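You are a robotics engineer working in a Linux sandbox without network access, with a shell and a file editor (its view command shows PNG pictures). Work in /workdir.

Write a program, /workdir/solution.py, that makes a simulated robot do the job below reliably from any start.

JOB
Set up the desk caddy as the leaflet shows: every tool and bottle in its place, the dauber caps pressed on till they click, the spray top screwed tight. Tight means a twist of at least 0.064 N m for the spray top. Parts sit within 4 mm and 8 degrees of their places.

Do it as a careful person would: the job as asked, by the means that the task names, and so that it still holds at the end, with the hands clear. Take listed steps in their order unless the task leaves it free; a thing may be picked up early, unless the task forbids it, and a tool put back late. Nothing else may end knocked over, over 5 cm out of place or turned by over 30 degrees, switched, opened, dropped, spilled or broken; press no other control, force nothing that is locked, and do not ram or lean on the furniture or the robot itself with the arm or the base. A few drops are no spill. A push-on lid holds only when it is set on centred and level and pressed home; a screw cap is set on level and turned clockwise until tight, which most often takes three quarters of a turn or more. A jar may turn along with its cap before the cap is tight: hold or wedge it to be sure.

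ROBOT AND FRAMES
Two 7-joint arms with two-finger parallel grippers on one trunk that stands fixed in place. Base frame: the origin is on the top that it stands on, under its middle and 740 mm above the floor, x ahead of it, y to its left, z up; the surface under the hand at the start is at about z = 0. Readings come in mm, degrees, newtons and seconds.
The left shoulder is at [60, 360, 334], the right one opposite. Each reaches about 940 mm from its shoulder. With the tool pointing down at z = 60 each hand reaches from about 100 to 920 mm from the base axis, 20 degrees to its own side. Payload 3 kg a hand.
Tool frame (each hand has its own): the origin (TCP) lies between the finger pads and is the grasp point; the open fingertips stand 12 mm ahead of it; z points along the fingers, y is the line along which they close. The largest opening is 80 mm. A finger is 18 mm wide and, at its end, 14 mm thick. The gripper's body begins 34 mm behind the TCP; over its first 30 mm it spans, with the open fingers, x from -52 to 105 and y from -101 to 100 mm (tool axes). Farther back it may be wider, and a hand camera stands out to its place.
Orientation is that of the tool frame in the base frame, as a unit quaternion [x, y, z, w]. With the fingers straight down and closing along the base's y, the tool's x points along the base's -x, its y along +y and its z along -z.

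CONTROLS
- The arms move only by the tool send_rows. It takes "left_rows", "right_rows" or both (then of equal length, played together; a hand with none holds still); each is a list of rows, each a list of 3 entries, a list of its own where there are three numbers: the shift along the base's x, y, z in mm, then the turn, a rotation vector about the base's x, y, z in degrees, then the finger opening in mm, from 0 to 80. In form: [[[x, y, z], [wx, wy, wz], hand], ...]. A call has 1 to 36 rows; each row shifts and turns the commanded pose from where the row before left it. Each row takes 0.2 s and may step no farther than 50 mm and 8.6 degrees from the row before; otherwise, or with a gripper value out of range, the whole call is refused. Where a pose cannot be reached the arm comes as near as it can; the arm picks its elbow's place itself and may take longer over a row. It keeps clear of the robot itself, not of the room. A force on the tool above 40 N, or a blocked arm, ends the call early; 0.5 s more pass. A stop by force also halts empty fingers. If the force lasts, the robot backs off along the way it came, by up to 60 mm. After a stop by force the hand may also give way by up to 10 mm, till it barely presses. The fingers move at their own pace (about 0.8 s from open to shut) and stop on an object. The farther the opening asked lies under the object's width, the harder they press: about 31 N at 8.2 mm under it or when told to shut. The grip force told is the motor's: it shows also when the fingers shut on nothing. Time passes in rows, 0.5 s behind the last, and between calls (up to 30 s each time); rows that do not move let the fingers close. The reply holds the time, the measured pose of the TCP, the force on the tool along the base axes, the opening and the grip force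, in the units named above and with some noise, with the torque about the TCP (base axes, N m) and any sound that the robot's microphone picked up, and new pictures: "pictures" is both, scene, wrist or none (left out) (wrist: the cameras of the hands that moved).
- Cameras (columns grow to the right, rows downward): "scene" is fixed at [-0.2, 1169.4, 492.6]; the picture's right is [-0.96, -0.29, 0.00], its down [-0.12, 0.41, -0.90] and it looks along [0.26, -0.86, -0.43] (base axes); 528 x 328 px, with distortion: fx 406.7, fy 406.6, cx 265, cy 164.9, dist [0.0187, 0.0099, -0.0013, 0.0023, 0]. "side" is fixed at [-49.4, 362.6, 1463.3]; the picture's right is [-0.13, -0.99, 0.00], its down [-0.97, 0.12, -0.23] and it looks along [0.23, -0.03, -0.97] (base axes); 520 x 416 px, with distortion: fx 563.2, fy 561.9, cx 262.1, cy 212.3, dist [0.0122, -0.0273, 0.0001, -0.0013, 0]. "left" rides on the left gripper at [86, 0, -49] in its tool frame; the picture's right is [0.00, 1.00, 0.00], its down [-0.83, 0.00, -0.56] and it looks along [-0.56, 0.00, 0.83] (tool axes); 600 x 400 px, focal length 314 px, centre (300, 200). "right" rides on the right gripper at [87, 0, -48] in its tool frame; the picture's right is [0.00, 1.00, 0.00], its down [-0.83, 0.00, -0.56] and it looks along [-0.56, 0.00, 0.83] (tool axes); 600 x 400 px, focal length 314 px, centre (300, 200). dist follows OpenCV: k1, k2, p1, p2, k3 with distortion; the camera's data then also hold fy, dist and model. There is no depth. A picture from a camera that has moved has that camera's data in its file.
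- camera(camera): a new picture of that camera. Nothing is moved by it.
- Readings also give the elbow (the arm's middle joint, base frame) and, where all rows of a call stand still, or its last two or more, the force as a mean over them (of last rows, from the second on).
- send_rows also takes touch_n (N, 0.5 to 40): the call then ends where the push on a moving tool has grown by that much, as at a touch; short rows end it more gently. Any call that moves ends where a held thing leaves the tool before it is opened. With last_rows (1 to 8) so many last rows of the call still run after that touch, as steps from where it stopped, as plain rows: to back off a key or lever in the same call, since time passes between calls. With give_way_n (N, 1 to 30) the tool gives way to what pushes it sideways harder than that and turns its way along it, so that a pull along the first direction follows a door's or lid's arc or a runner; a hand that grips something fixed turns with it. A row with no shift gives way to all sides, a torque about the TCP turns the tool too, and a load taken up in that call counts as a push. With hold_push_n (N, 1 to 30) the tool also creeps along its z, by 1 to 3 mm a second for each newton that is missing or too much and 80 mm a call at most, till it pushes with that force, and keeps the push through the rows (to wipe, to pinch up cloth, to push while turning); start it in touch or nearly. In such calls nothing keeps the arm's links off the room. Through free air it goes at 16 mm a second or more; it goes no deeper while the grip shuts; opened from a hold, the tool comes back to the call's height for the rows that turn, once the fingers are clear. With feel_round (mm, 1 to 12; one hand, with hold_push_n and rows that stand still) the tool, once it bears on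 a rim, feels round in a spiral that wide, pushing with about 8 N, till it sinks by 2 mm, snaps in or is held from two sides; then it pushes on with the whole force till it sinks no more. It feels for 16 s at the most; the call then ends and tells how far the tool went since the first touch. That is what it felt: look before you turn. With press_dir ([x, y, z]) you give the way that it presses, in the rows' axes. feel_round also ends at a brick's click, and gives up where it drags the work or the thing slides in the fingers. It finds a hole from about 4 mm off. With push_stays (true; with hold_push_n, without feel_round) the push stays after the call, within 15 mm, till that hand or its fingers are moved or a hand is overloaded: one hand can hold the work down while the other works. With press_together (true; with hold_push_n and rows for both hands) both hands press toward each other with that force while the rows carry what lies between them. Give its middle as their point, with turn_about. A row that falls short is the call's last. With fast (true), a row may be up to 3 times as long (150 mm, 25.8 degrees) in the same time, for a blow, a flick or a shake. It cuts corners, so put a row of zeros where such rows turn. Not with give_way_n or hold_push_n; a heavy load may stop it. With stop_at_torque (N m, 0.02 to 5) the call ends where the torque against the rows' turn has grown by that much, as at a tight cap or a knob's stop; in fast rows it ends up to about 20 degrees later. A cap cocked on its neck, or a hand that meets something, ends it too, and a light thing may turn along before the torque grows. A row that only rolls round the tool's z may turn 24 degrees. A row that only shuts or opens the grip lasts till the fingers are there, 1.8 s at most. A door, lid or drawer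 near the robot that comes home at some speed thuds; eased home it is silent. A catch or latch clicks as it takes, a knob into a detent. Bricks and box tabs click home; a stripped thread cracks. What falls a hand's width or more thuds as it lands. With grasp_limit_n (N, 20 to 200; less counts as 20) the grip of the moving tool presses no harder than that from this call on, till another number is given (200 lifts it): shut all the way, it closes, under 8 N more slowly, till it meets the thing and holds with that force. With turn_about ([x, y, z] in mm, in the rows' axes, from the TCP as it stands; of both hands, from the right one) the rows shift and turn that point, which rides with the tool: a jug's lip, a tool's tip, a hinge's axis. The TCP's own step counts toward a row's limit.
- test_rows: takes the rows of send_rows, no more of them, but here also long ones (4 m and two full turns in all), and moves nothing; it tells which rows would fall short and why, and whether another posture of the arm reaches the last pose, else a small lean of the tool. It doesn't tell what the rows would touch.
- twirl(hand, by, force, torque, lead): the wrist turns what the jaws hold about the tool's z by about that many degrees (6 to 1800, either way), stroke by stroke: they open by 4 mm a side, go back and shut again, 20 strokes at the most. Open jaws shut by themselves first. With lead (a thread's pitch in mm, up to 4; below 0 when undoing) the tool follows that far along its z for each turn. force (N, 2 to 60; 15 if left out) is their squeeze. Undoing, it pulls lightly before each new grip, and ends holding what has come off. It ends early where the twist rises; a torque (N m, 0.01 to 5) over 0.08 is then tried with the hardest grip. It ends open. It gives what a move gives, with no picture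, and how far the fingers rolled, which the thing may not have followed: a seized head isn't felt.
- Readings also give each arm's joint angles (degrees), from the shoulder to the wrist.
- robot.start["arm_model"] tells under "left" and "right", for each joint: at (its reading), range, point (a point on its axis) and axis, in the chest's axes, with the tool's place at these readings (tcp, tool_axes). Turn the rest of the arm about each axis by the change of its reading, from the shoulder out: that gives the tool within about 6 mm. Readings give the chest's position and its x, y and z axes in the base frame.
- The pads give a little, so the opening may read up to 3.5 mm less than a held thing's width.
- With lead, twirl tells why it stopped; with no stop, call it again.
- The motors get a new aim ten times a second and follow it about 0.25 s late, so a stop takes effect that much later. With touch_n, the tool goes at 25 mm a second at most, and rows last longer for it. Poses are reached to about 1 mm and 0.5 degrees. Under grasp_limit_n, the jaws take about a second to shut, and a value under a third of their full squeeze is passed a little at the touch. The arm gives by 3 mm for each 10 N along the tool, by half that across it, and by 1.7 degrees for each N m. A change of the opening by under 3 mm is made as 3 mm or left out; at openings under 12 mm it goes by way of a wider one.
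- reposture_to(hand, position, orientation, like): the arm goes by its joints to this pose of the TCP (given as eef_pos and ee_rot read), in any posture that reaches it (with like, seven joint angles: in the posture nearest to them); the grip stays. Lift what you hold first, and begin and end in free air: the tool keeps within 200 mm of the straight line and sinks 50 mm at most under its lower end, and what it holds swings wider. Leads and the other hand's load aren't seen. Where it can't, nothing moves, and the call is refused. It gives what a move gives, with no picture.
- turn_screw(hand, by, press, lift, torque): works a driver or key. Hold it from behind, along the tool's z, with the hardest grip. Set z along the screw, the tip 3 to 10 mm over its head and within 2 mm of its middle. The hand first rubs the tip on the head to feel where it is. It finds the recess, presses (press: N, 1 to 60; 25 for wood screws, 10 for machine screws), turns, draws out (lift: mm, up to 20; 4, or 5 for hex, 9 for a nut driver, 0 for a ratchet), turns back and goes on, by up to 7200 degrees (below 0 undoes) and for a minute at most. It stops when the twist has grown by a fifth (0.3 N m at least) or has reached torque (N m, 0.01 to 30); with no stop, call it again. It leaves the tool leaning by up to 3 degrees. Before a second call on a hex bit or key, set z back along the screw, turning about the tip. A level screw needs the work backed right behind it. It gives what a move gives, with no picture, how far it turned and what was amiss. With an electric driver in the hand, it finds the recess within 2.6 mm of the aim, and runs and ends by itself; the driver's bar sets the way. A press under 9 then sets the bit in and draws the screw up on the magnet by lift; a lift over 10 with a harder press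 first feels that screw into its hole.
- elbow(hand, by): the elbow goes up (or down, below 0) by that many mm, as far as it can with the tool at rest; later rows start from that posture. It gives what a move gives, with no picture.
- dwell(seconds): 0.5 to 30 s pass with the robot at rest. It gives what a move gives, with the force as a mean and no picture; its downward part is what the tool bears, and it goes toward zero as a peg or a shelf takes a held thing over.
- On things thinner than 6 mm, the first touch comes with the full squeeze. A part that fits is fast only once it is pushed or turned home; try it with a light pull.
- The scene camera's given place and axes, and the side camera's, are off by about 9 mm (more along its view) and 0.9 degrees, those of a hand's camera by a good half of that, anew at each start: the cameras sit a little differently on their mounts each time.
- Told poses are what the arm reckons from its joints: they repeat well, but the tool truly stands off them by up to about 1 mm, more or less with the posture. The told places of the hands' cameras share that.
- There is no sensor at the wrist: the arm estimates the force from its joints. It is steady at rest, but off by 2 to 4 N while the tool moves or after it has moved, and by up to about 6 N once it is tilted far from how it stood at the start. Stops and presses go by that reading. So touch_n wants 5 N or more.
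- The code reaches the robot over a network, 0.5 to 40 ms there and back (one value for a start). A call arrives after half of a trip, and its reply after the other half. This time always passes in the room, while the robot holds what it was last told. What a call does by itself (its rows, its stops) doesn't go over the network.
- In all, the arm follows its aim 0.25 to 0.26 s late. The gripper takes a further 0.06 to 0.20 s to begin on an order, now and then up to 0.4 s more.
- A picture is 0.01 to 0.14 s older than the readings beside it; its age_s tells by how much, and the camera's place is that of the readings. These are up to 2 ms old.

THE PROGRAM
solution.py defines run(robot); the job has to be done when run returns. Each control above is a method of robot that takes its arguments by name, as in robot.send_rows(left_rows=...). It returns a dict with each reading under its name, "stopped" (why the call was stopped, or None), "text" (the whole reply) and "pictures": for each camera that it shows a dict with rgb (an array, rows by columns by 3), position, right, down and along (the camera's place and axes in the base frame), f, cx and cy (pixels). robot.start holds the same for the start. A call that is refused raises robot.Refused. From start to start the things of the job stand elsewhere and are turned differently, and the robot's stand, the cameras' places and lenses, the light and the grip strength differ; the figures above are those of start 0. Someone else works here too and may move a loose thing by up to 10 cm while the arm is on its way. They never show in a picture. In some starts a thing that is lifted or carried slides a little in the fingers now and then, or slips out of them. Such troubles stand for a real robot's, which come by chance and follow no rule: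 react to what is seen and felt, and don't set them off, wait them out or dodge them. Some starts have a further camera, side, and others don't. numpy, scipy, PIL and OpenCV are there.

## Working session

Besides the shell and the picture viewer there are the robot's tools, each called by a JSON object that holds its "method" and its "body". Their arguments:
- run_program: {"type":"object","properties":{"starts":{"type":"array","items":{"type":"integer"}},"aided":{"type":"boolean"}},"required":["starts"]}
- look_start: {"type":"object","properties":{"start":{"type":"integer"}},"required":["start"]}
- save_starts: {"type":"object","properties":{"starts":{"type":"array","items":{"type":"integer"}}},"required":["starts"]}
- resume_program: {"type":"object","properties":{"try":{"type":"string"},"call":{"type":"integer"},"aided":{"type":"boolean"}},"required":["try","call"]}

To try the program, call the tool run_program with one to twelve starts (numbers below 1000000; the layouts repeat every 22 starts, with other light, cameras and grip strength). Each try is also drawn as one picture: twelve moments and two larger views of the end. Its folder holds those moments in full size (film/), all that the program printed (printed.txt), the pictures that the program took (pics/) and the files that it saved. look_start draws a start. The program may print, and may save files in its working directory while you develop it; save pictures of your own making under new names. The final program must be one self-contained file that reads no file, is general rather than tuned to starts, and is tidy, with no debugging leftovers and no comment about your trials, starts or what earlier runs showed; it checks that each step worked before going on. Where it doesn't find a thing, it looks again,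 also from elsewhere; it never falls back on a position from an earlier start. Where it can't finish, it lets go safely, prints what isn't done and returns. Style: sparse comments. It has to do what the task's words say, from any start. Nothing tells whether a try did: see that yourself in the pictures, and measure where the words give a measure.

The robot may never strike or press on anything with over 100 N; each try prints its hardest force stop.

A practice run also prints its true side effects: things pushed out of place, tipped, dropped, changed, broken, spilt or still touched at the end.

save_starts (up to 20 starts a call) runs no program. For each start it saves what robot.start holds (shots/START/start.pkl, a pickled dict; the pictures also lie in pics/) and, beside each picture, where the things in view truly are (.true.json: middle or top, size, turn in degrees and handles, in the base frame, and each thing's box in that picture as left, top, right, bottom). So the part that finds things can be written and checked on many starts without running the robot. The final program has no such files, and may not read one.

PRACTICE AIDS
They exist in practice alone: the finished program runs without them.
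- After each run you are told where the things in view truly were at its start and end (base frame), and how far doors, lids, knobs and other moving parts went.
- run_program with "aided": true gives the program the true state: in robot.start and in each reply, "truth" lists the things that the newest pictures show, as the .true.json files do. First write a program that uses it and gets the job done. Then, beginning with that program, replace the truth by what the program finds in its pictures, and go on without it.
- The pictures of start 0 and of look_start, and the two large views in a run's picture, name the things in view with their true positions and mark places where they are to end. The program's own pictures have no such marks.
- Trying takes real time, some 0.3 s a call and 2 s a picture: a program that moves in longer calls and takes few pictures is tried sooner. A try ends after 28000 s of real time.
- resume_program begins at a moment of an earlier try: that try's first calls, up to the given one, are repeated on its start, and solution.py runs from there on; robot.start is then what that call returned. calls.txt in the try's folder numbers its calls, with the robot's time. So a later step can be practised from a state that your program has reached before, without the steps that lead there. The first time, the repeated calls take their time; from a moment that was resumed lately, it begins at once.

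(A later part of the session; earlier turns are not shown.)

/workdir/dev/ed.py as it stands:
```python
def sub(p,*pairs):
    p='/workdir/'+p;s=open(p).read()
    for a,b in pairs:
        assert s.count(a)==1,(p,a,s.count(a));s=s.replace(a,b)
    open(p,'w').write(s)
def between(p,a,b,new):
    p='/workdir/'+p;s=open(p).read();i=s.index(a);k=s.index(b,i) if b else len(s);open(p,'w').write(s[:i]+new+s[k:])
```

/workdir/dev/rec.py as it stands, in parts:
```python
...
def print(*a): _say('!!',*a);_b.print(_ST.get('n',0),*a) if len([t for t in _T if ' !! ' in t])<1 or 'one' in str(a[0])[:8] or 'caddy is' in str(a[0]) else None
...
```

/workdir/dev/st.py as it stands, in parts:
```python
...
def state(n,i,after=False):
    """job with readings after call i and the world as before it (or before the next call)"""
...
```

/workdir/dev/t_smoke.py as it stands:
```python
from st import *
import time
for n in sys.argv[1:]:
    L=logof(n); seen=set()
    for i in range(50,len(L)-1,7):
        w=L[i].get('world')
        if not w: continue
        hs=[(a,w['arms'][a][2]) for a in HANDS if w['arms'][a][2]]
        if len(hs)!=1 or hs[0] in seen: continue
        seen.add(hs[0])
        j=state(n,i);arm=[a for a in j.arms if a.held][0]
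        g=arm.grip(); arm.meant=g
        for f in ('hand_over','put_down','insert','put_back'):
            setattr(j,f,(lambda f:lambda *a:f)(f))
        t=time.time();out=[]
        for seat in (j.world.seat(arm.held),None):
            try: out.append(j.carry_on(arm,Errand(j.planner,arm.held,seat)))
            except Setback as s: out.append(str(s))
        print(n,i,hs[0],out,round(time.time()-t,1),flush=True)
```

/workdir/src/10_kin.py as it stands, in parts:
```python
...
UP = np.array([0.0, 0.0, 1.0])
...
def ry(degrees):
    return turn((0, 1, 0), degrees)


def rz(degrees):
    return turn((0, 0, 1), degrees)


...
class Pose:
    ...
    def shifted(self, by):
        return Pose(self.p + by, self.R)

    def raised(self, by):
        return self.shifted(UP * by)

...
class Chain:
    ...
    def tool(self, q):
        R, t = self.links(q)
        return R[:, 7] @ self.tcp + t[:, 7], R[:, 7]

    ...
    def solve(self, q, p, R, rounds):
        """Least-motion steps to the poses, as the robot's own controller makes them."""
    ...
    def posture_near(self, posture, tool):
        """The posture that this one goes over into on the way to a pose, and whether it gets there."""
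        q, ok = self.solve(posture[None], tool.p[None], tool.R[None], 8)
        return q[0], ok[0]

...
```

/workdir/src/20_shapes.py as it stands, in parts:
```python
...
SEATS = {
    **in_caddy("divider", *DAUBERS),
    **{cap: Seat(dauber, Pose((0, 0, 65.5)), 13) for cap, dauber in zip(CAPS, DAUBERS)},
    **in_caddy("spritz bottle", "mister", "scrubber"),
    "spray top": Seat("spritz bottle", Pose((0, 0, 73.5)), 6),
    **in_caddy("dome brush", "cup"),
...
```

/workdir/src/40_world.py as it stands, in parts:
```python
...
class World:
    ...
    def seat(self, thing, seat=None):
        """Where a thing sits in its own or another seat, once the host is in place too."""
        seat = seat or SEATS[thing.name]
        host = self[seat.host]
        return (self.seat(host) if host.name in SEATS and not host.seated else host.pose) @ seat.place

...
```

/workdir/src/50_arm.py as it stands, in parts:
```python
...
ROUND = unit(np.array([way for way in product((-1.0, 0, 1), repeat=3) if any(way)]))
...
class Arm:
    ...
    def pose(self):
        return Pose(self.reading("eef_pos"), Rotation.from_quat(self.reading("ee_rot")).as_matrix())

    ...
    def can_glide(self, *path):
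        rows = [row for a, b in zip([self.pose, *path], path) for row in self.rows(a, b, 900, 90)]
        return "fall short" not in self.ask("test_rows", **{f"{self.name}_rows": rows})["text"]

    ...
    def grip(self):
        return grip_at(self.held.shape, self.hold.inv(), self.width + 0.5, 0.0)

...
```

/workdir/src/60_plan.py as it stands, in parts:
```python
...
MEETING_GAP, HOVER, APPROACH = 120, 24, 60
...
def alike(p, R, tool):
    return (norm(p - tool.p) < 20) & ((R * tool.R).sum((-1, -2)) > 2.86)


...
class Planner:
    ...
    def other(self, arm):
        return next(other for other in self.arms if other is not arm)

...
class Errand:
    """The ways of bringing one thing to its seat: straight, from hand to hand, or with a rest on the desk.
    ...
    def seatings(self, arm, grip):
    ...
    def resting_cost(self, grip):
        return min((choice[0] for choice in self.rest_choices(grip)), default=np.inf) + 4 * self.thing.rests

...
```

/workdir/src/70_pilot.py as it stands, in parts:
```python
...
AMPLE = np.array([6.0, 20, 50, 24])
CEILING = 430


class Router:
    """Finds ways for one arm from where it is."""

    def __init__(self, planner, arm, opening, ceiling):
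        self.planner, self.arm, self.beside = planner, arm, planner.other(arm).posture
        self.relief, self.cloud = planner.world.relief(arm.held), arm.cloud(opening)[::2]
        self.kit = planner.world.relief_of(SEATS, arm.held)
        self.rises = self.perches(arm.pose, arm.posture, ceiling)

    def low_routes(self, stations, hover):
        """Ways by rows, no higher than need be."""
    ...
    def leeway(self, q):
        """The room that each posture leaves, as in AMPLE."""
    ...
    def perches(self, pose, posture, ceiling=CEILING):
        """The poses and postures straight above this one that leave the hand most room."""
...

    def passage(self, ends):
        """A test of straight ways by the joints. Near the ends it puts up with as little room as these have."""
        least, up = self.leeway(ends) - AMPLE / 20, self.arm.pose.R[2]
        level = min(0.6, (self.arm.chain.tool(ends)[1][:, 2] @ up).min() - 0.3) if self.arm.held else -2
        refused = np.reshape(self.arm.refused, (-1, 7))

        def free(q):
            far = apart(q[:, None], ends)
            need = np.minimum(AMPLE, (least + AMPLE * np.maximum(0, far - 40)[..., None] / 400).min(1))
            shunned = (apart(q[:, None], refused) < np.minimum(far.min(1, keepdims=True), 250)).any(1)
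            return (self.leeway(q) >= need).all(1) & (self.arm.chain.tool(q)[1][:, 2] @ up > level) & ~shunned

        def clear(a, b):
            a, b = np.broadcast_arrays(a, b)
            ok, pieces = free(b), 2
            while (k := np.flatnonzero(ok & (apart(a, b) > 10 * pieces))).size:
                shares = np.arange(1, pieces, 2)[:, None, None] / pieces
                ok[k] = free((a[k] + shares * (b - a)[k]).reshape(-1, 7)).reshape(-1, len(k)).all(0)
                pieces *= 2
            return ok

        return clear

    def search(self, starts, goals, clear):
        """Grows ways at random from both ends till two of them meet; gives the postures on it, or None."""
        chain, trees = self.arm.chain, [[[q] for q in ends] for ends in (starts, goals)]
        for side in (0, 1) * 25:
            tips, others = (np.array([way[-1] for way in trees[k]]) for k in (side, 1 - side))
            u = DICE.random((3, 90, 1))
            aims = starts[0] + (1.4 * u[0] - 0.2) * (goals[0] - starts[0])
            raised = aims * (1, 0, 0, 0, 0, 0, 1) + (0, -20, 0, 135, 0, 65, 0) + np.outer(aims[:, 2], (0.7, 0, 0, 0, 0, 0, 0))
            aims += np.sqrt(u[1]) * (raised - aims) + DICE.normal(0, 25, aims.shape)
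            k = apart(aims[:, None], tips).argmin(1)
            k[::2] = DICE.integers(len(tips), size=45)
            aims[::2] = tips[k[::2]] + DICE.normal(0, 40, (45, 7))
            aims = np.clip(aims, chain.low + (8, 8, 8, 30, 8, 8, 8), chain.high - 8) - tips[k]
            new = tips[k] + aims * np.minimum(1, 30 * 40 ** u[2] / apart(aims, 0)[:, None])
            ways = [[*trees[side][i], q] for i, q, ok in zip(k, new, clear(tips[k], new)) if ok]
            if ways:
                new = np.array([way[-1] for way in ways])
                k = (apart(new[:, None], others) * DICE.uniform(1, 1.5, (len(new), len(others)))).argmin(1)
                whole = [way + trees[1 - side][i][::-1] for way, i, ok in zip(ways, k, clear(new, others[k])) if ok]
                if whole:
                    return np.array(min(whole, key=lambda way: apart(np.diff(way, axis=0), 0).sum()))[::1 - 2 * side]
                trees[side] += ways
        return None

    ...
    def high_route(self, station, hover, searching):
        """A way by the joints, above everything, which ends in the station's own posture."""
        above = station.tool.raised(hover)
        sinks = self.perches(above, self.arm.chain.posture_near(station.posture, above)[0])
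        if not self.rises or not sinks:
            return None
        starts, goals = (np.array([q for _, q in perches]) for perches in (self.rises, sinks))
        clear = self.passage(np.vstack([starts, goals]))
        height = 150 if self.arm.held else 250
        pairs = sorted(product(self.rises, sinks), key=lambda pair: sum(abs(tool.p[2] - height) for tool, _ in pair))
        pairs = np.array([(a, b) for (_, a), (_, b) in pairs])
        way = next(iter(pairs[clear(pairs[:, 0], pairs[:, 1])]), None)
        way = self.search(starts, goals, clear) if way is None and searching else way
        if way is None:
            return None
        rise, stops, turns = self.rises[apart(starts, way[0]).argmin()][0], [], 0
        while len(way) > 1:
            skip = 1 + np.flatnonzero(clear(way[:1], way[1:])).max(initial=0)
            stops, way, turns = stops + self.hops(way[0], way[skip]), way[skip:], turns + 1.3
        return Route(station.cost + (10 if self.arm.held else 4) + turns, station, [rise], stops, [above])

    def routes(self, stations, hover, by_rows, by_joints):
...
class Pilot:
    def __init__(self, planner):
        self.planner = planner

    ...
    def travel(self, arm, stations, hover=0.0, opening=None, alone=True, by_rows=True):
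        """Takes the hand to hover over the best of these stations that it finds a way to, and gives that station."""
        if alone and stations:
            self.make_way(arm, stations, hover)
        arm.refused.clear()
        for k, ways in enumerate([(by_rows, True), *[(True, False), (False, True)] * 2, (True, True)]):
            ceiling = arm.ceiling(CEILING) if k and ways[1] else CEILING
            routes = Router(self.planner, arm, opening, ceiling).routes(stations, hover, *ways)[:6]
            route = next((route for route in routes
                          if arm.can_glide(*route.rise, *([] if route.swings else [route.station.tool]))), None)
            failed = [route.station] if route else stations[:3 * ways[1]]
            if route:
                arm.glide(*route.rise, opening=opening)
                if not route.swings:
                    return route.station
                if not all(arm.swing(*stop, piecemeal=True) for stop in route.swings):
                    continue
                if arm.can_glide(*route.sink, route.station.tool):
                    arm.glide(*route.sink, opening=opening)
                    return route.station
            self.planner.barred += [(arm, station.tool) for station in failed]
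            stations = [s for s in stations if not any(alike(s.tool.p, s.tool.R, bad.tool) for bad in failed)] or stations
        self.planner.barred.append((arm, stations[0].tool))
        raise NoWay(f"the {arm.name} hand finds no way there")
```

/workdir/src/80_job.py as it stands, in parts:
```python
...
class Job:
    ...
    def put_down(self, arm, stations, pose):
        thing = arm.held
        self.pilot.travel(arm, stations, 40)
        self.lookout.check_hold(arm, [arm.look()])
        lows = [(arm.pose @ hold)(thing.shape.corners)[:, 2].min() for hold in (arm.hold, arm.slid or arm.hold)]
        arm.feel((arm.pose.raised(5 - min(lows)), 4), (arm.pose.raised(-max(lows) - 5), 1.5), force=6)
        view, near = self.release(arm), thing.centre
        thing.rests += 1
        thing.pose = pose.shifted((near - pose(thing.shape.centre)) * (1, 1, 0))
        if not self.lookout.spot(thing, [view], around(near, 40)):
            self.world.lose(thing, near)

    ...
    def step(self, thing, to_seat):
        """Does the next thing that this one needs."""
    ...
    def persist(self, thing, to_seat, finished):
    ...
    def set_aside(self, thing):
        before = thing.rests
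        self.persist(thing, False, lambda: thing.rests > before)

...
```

```bash
cd /workdir/dev && cp -r ../src good050 && python - <<'E'
from ed import sub
sub('src/70_pilot.py',
('''    def __init__(self, planner, arm, opening, ceiling):
        self.planner, self.arm, self.beside = planner, arm, planner.other(arm).posture
''','''    def __init__(self, planner, arm, opening, ceiling, sidling):
        self.planner, self.arm, self.beside, self.sidling = planner, arm, planner.other(arm).posture, sidling
'''),
('''        self.rises = self.perches(arm.pose, arm.posture, ceiling)
''','''        self.rises = self.perches(arm.pose, arm.posture, ceiling)
        self.rises += islice((step for step in self.sidesteps(arm.pose, arm.posture) if arm.can_glide(step[0])), 4)
'''),
('''    def passage(self, ends):
''','''    def sidesteps(self, pose, posture):
        """The poses and postures, straight aside of this one in several ways, that leave more room; the best first."""
        ways, first = ROUND[ROUND[:, 2] >= 0], self.leeway(posture[None])[0]
        q, R, free = np.tile(posture, (len(ways), 1)), np.tile(pose.R, (len(ways), 1, 1)), np.ones(len(ways), bool)
        least, best = np.maximum(np.minimum(first, AMPLE * 0.6), (0, 0, 0, 8)) - 1, {}
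        for far in range(20, 161, 20) if self.sidling else ():
            q, ok = self.arm.chain.solve(q, pose.p + far * ways, R, 4)
            room = self.leeway(q)
            free &= ok & (room > least).all(1)
            gain = (room / AMPLE).min(1) - (first / AMPLE).min() + far / 2000
            best.update({k: (gain[k], pose.shifted(far * ways[k]), q[k]) for k in np.flatnonzero(free)
                         if gain[k] > best.get(k, (0.1,))[0]})
        return [(tool, q) for _, tool, q in sorted(best.values(), key=lambda step: -step[0])]

    def passage(self, ends):
'''),
('''        above = station.tool.raised(hover)
        sinks = self.perches(above, self.arm.chain.posture_near(station.posture, above)[0])
''','''        above = station.tool.raised(hover)
        posture = self.arm.chain.posture_near(station.posture, above)[0]
        sinks = self.perches(above, posture) + self.sidesteps(above, posture)[:4]
'''),
('routes = Router(self.planner, arm, opening, ceiling).routes(stations, hover, *ways)[:6]',
 'routes = Router(self.planner, arm, opening, ceiling, k > 2 and ways[1]).routes(stations, hover, *ways)[:6]'))
E
cat > t_side.py <<'E'
from st import *
import time
for n,i in [('050_start472',1349),('050_start472',1626),('049_start462',820),('049_start462',879),('048_start440',892),('048_start440',948),('050_start472',170)]:
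    j=state(n,i,True);W=j.world;arm=next(a for a in j.arms if a.held);t=arm.held
    E=Errand(j.planner,t,W.seat(t));S=E.seatings(arm,arm.grip())
    if not S: print(n,i,'no stations');continue
    hover=SEATS[t.name].depth+HOVER;st=S[0];above=st.tool.raised(hover);q=arm.chain.posture_near(st.posture,above)[0]
    print(n,i,arm.name,t.name,'c%.0f'%st.cost,len(S),st.posture.round(),'other',j.planner.other(arm).posture.round()[0])
    for sid in (False,True):
        R=Router(j.planner,arm,None,CEILING,sid)
        if sid: print('   goal room',R.leeway(q[None]),[((a.p-above.p).round(),R.leeway(b[None])[0]) for a,b in R.sidesteps(above,q)[:3]],'rises',len(R.rises))
        t0=time.time();rs=[R.high_route(st,hover,True) for k in range(6)]
        print('  ',sid,[r and len(r.swings) for r in rs],'%.1fs'%((time.time()-t0)/6))
E
OMP_NUM_THREADS=1 python t_side.py
```

```text
050_start472 1349 right ruler c33 1 [ 29.  76.  70.  76. -40.  71.  92.] other -142.0
   False [None, None, None, None, None, 5] 1.6s
   goal room [[ 6.  20.  14.6 14. ]] [] rises 4
   True [None, None, None, 13, None, 8] 1.5s
050_start472 1626 right ruler c33 1 [ 29.  76.  70.  76. -40.  71.  92.] other -142.0
   False [None, None, None, None, None, 8] 1.6s
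   goal room [[ 6. 20. 15. 14.]] [] rises 4
   True [9, 8, None, None, 5, None] 1.4s
049_start462 820 right ruler c19 1 [ 56.  48.  24.  98.  13.  -7. -36.] other -142.0
   False [None, None, None, None, None, None] 2.4s
   goal room [[ 6.  20.  30.3 14. ]] [] rises 4
   True [None, None, None, None, None, None] 2.6s
049_start462 879 right ruler c19 1 [  39.   58.   37.   89.  -76.    5. -145.] other -142.0
   False [None, None, None, None, None, None] 1.8s
   goal room [[ 6.  20.  39.4 14. ]] [] rises 2
   True [None, None, None, None, None, None] 1.8s
048_start440 892 right ruler c19 1 [ 57.  49.  23.  97.  12.  -6. -36.] other -142.0
   False [None, None, None, None, None, None] 2.6s
   goal room [[ 6.  20.  29.6 14. ]] [] rises 7
   True [None, None, None, None, None, None] 2.5s
048_start440 948 right ruler c19 1 [  39.   59.   38.   87.  -76.    5. -145.] other -142.0
   False [None, None, None, None, None, None] 1.7s
   goal room [[ 6.  20.  40.3 14. ]] [] rises 3
   True [None, None, None, None, None, None] 1.7s
050_start472 170 right first cap c3 13 [ 38.  44.  33. 104. -40.  37.  35.] other -142.0
   False [None, None, None, None, None, None] 1.8s
   goal room [[ 6.  20.  50.  14.7]] [(array([-92., -92.,  92.]), array([ 6., 20., 50., 24.])), (array([   0., -113.,  113.]), array([ 6., 20., 50., 24.])), (array([  0.,   0., 160.]), array([ 6., 20., 50., 24.]))] rises 3
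   True [10, 10, 10, 9, 14, 10] 1.7s
```

```bash
cd /workdir/dev && cat > t_side2.py <<'E'
from st import *
np.set_printoptions(precision=0)
for n,i in [('050_start472',1349),('049_start462',820)]:
    j=state(n,i,True);W=j.world;arm=next(a for a in j.arms if a.held);t=arm.held
    E=Errand(j.planner,t,W.seat(t));S=E.seatings(arm,arm.grip())
    hover=SEATS[t.name].depth+HOVER;st=S[0];above=st.tool.raised(hover);q0=arm.chain.posture_near(st.posture,above)[0]
    R=Router(j.planner,arm,None,CEILING,False);print(n,above.p,above.R[:,2]*100,above.R[:,0]*100)
    for w in ROUND[ROUND[:,2]>=0]:
        q=q0;o=[]
        for far in (10,20,40,60,90,120):
            q,ok=arm.chain.posture_near(q,above.shifted(far*w));r=R.leeway(q[None])[0];o.append('%s%d/%d/%d'%('' if ok else 'X',r[0],r[2],r[3]))
        print(np.sign(w),*o)
E
OMP_NUM_THREADS=1 python t_side2.py
```

```text
050_start472 [197. 335. 178.] [-50.   0. -87.] [-87.   1.  50.]
[-1. -1.  0.] 6/16/8 6/19/0 6/9/-68 6/1/-68 6/-1/4 6/0/-105
[-1. -1.  1.] 6/13/8 6/13/4 6/16/0 6/8/-54 6/-7/0 6/-14/8
[-1.  0.  0.] 6/10/4 6/6/-75 6/-5/-80 6/-25/-83 6/-52/-207 6/-64/-207
[-1.  0.  1.] 6/8/4 6/2/0 6/-7/-60 6/-13/-55 6/-29/-98 6/-56/-156
[-1.  1.  0.] 6/6/4 6/-1/-73 6/-16/-77 6/-27/-83 6/-35/-83 6/-51/-139
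[-1.  1.  1.] 6/4/8 6/-4/0 6/-24/-62 6/-42/-59 6/-66/-52 6/-67/-90
[ 0. -1.  0.] 6/22/4 6/29/-17 6/39/-19 6/46/0 6/50/4 6/50/4
[ 0. -1.  1.] 6/16/8 6/19/0 6/27/-2 6/27/6 6/31/8 6/42/18
[0. 0. 1.] 6/9/14 6/6/14 6/1/14 6/-7/14 6/-24/14 6/-30/14
[0. 1. 0.] 6/7/8 6/1/4 6/-9/-1 6/-16/-2 X0/-49/-239 X0/-80/-277
[0. 1. 1.] 6/6/8 6/-2/8 6/-17/8 6/-29/8 6/-39/14 X0/-59/-197
[ 1. -1.  0.] 6/23/8 6/32/0 6/50/-19 6/50/-18 6/50/12 6/50/-5
[ 1. -1.  1.] 6/19/8 6/24/4 6/36/-4 6/46/1 6/50/11 6/50/19
[1. 0. 0.] 6/19/14 6/25/8 6/38/-49 6/50/10 6/50/-6 6/50/-2
[1. 0. 1.] 6/14/14 6/16/14 6/21/0 6/29/0 6/38/14 6/50/14
[1. 1. 0.] 6/13/8 6/12/4 6/14/0 6/20/0 X0/7/-11 X0/-26/-150
[1. 1. 1.] 6/10/14 6/7/8 6/4/4 6/4/14 X0/-1/21 X0/-7/-88
049_start462 [262. 396. 191.] [  1.  71. -71.] [ -1. -71. -71.]
[-1. -1.  0.] 6/28/8 6/26/4 6/23/4 6/17/-101 6/9/-104 6/5/-101
[-1. -1.  1.] 6/28/8 6/26/8 6/25/8 6/22/0 6/16/-73 6/4/-62
[-1.  0.  0.] 6/22/14 6/15/14 6/2/-116 6/-10/-116 6/-33/-116 6/-51/-124
[-1.  0.  1.] 6/24/14 6/19/14 6/4/4 6/-10/-90 6/-29/-78 6/-39/-65
[-1.  1.  0.] 6/21/14 6/13/14 6/-2/4 6/-17/-109 6/-39/-109 6/-56/-109
[-1.  1.  1.] 6/23/14 6/16/14 6/0/8 6/-19/-76 6/-48/-78 6/-74/-68
[ 0. -1.  0.] 6/34/8 6/39/-9 6/50/-18 6/50/-3 6/50/0 6/50/0
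[ 0. -1.  1.] 6/33/8 6/36/4 6/38/-1 6/43/6 6/50/8 6/50/18
[0. 0. 1.] 6/29/14 6/26/14 6/16/14 6/9/17 6/4/24 6/-6/24
[0. 1. 0.] 6/26/8 6/22/4 6/17/0 6/12/-2 6/-4/4 6/-24/14
[0. 1. 1.] 6/27/13 6/23/9 6/10/13 6/0/20 6/-16/24 6/-34/24
[ 1. -1.  0.] 6/38/8 6/47/4 6/50/-18 6/50/-18 6/50/14 6/50/-15
[ 1. -1.  1.] 6/37/8 6/44/8 6/50/-4 6/50/1 6/50/11 6/50/19
[1. 0. 0.] 6/38/14 6/46/8 6/50/-49 6/50/8 6/50/-14 6/50/0
[1. 0. 1.] 6/35/14 6/39/14 6/43/0 6/43/0 6/42/14 6/47/9
[1. 1. 0.] 6/33/8 6/36/4 6/36/0 6/34/0 6/35/4 6/43/4
[1. 1. 1.] 6/32/12 6/34/8 6/28/4 6/22/14 6/16/14 6/18/14
```

```bash
cd /workdir/dev && python - <<'E'
from ed import sub
sub('src/70_pilot.py',
('''CEILING = 430
''','''CEILING = 430
ASIDE = np.array([rz(yaw) @ ry(slant) @ UP for yaw in range(0, 360, 30) for slant in (20, 35, 55, 90)])
'''),
('''        ways, first = ROUND[ROUND[:, 2] >= 0], self.leeway(posture[None])[0]
        q, R, free = np.tile(posture, (len(ways), 1)), np.tile(pose.R, (len(ways), 1, 1)), np.ones(len(ways), bool)
        least, best = np.maximum(np.minimum(first, AMPLE * 0.6), (0, 0, 0, 8)) - 1, {}
        for far in range(20, 161, 20) if self.sidling else ():
            q, ok = self.arm.chain.solve(q, pose.p + far * ways, R, 4)
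            room = self.leeway(q)
            free &= ok & (room > least).all(1)
            gain = (room / AMPLE).min(1) - (first / AMPLE).min() + far / 2000
            best.update({k: (gain[k], pose.shifted(far * ways[k]), q[k]) for k in np.flatnonzero(free)
''','''        q, R, free = np.tile(posture, (len(ASIDE), 1)), np.tile(pose.R, (len(ASIDE), 1, 1)), np.ones(len(ASIDE), bool)
        first, best = self.leeway(posture[None])[0], {}
        least = np.r_[np.minimum(first, AMPLE * 0.6)[:3], 8] - 1
        for far in range(15, 200, 15) if self.sidling else ():
            q, ok = self.arm.chain.solve(q, pose.p + far * ASIDE, R, 4)
            room = self.leeway(q)
            free &= ok & (room > least).all(1)
            gain = (room / AMPLE).min(1) - (first / AMPLE).min() + far / 2000
            best.update({k: (gain[k], pose.shifted(far * ASIDE[k]), q[k]) for k in np.flatnonzero(free)
'''))
E
OMP_NUM_THREADS=1 python t_side.py | cut -c1-330
```

```text
050_start472 1349 right ruler c33 1 [ 29.  76.  70.  76. -40.  71.  92.] other -142.0
   False [None, None, None, None, None, 5] 1.6s
   goal room [[ 6.  20.  14.6 14. ]] [(array([15.,  0.,  0.]), array([ 6. , 20. , 22.5, 14. ]))] rises 4
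   True [None, None, None, None, None, None] 1.8s
050_start472 1626 right ruler c33 1 [ 29.  76.  70.  76. -40.  71.  92.] other -142.0
   False [10, None, None, None, None, 5] 1.4s
   goal room [[ 6. 20. 15. 14.]] [(array([15.,  0.,  0.]), array([ 6. , 20. , 22.8, 14. ]))] rises 4
   True [None, None, None, None, None, 5] 1.7s
049_start462 820 right ruler c19 1 [ 56.  48.  24.  98.  13.  -7. -36.] other -142.0
   False [None, None, None, None, None, None] 2.4s
   goal room [[ 6.  20.  30.3 14. ]] [] rises 4
   True [None, None, None, None, None, None] 2.7s
049_start462 879 right ruler c19 1 [  39.   58.   37.   89.  -76.    5. -145.] other -142.0
   False [None, None, None, None, None, None] 1.8s
   goal room [[ 6.  20.  39.4 14. ]] [] rises 2
   True [None, None, None, None, None, None] 1.9s
048_start440 892 right ruler c19 1 [ 57.  49.  23.  97.  12.  -6. -36.] other -142.0
   False [None, None, None, None, None, None] 2.5s
   goal room [[ 6.  20.  29.6 14. ]] [] rises 7
   True [None, None, None, None, None, None] 2.7s
048_start440 948 right ruler c19 1 [  39.   59.   38.   87.  -76.    5. -145.] other -142.0
   False [None, None, None, None, None, None] 1.7s
   goal room [[ 6.  20.  40.3 14. ]] [] rises 3
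   True [None, None, None, None, None, None] 1.9s
050_start472 170 right first cap c3 13 [ 38.  44.  33. 104. -40.  37.  35.] other -142.0
   False [None, None, None, None, None, 18] 2.0s
   goal room [[ 6.  20.  50.  14.7]] [(array([ 67.,   0., 183.]), array([ 6., 20., 50., 24.])), (array([112.,   0., 160.]), array([ 6., 20., 50., 24.])), (array([160.,   0., 112.]), array([ 6., 20., 50., 24.]))] rises 3
   True [8, 7, None, 11, None, 16] 1.8s
```

```bash
cd /workdir/dev && python - <<'E'
from ed import sub
sub('src/70_pilot.py',
('for side in (0, 1) * 25:','for side in (0, 1) * (90 if self.thorough else 25):'),
('opening, ceiling, sidling):','opening, ceiling, thorough):'),
('self.beside, self.sidling = planner, arm, planner.other(arm).posture, sidling','self.beside, self.thorough = planner, arm, planner.other(arm).posture, thorough'),
('if self.sidling else','if self.thorough else'))
E
sed -i 's/for sid in (False,True)/for sid in (True,)/; s/,(.049_start462.,879),(.048_start440.,892),(.048_start440.,948)//' t_side.py; OMP_NUM_THREADS=1 python t_side.py | grep -v "goal room"| cut -c1-330
```

```text
050_start472 1349 right ruler c33 1 [ 29.  76.  70.  76. -40.  71.  92.] other -142.0
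   True [13, 7, 8, 7, None, 10] 3.5s
050_start472 1626 right ruler c33 1 [ 29.  76.  70.  76. -40.  71.  92.] other -142.0
   True [10, 6, 7, 6, 6, None] 2.8s
049_start462 820 right ruler c19 1 [ 56.  48.  24.  98.  13.  -7. -36.] other -142.0
   True [None, None, None, None, None, None] 9.1s
050_start472 170 right first cap c3 13 [ 38.  44.  33. 104. -40.  37.  35.] other -142.0
   True [17, 7, 14, 13, 8, 7] 2.2s
```

```bash
cd /workdir && for r in 049_start462 048_start450; do grep " ruler" runs/$r/trace.txt | grep -v "sight\|find \|  seek" | cut -c1-120; echo; done; grep -n "class Thing" -A14 src/40_world.py
```

```text
768 t1368 take ruler left s60 b-90 y90 c35.3 at [262.1 710.1  15.5] y175.8 t90
788 t1397 hand_over ruler left s60 b-90 y90 -> s137 b-45 y-180
813 t1429 insert ruler right s137 b-45 y-180 c18.9
822 t1441 !! ruler: the right hand finds no way there
822 t1441 hand_over ruler right s137 b-45 y-180 -> s80 b-90 y0
845 t1487 hand_over ruler left s80 b-90 y0 -> s137 b45 y0
872 t1521 insert ruler right s137 b45 y0 c19.0
881 t1533 !! ruler: the right hand finds no way there
881 t1533 hand_over ruler right s137 b45 y0 -> s60 b-90 y90
906 t1582 put_down ruler left [453.  -13.    1.5] y45.0 t90
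923 t1631 take ruler right s80 b-90 y90 c33.1 at [452.5 -14.3   1.5] y44.9 t90
940 t1660 hand_over ruler right s80 b-90 y90 -> s134 b30 y90
955 t1688 insert ruler left s134 b30 y90 c4.3

952 t1566 take ruler left s80 b-90 y90 c43.1 at [181.8 625.3  15.5] y-154.1 t90
981 t1602 put_down ruler left [480.  605.    1.5] y0.0 t90
994 t1627 take ruler left s80 b-90 y90 c58.5 at [479.7 602.6   1.5] y-0.1 t90
1001 t1637 put_down ruler left [480.  605.    1.5] y0.0 t90
1007 t1659 take ruler left s80 b-90 y90 c62.5 at [480.3 605.5   1.5] y0.5 t90
1014 t1670 hand_over ruler left s80 b-90 y90 -> s134 b38 y90
1030 t1702 insert ruler right s133 b38 y90 c33.0

88:class Thing:
89-    def __init__(self, name):
90-        self.name, self.kind = name, "cap" if name in CAPS else name
91-        self.shape = SHAPES[self.kind]
92-        self.pose = self.host = self.last_place = None
93-        self.last_axis = UP
94-        self.fast = self.doubted = False
95-        self.twists, self.rests = [], 0
96-
97-    @property
98-    def centre(self):
99-        return self.pose(self.shape.centre)
100-
101-    @property
102-    def seated(self):
```

```bash
cd /workdir/dev && python - <<'E'
from ed import sub
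sub('src/40_world.py',('self.twists, self.rests = [], 0','self.twists, self.rests = [], []'))
sub('src/60_plan.py',('4 * self.thing.rests','4 * len(self.thing.rests)'))
sub('src/80_job.py',
('''        thing.rests += 1
''','''        # Back where it has lain before, it has no ways left but the barred ones.
        if any(alike(pose.p, pose.R, before) for before in thing.rests):
            self.planner.barred.clear()
        thing.rests.append(pose)
'''),
('''        before = thing.rests
        self.persist(thing, False, lambda: thing.rests > before)''','''        before = len(thing.rests)
        self.persist(thing, False, lambda: len(thing.rests) > before)'''))
E
grep -n "\.rests" ../src/*.py hooks.py | cut -c1-150; grep -n "Router(" *.py | head; sed -n 1,22p ../src/70_pilot.py; cd ..; python dev/build.py dev; cd dev; timeout 300 python t_smoke.py | tail -3
```

```text
../src/20_shapes.py:134:        self.parts, self.rests, self.order, self.yaws = parts, rests, order, yaws
../src/40_world.py:95:        self.twists, self.rests = [], []
../src/40_world.py:255:        rests = rests or [shape.resting(shape.rests[0])]
../src/60_plan.py:315:        poses = [(REST_COST if tilt == 0 else LAY_COST, shape.resting(tilt), shape.resting(tilt)) for tilt in shape.rests]
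../src/60_plan.py:332:        return min((choice[0] for choice in self.rest_choices(grip)), default=np.inf) + 4 * len(self.thing.rests)
../src/75_lookout.py:163:        for floor, tilt in product((0, 30, 20, 14, FLOOR) if thing.name in SEATS else (0,), thing.shape.rests):
../src/80_job.py:107:        if any(alike(pose.p, pose.R, before) for before in thing.rests):
../src/80_job.py:109:        thing.rests.append(pose)
../src/80_job.py:346:        before = len(thing.rests)
../src/80_job.py:347:        self.persist(thing, False, lambda: len(thing.rests) > before)
t_nw.py:8:    R=Router(j.planner,arm,None);hover=SEATS[th.name].depth+HOVER
t_nw2.py:27:        print('   routes',[len(Router(j.planner,o,None,CEILING).routes(st,hover,True,True)) for _ in range(3)],flush=True)
t_r10.py:16:R=Router(j.planner,arm,None,CEILING)
t_route.py:14:    n,i,name,hand=c.split(':');j,a,S,hover,op=case(n,int(i),name,hand);R=Router(j.planner,a,op)
t_side.py:10:        R=Router(j.planner,arm,None,CEILING,sid)
t_side2.py:7:    R=Router(j.planner,arm,None,CEILING,False);print(n,above.p,above.R[:,2]*100,above.R[:,0]*100)
# ---------------------------------------------------------------- getting about

Route = namedtuple("Route", "cost station rise swings sink")
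# the room that a way by the joints keeps: to a joint's end, the arm's base, the other arm and the things
AMPLE = np.array([6.0, 20, 50, 24])
CEILING = 430
ASIDE = np.array([rz(yaw) @ ry(slant) @ UP for yaw in range(0, 360, 30) for slant in (20, 35, 55, 90)])


class Router:
    """Finds ways for one arm from where it is."""

    def __init__(self, planner, arm, opening, ceiling, thorough):
        self.planner, self.arm, self.beside, self.thorough = planner, arm, planner.other(arm).posture, thorough
        self.relief, self.cloud = planner.world.relief(arm.held), arm.cloud(opening)[::2]
        self.kit = planner.world.relief_of(SEATS, arm.held)
        self.rises = self.perches(arm.pose, arm.posture, ceiling)
        self.rises += islice((step for step in self.sidesteps(arm.pose, arm.posture) if arm.can_glide(step[0])), 4)

    def low_routes(self, stations, hover):
        """Ways by rows, no higher than need be."""
        arm, cloud, relief = self.arm, self.cloud, self.relief
```

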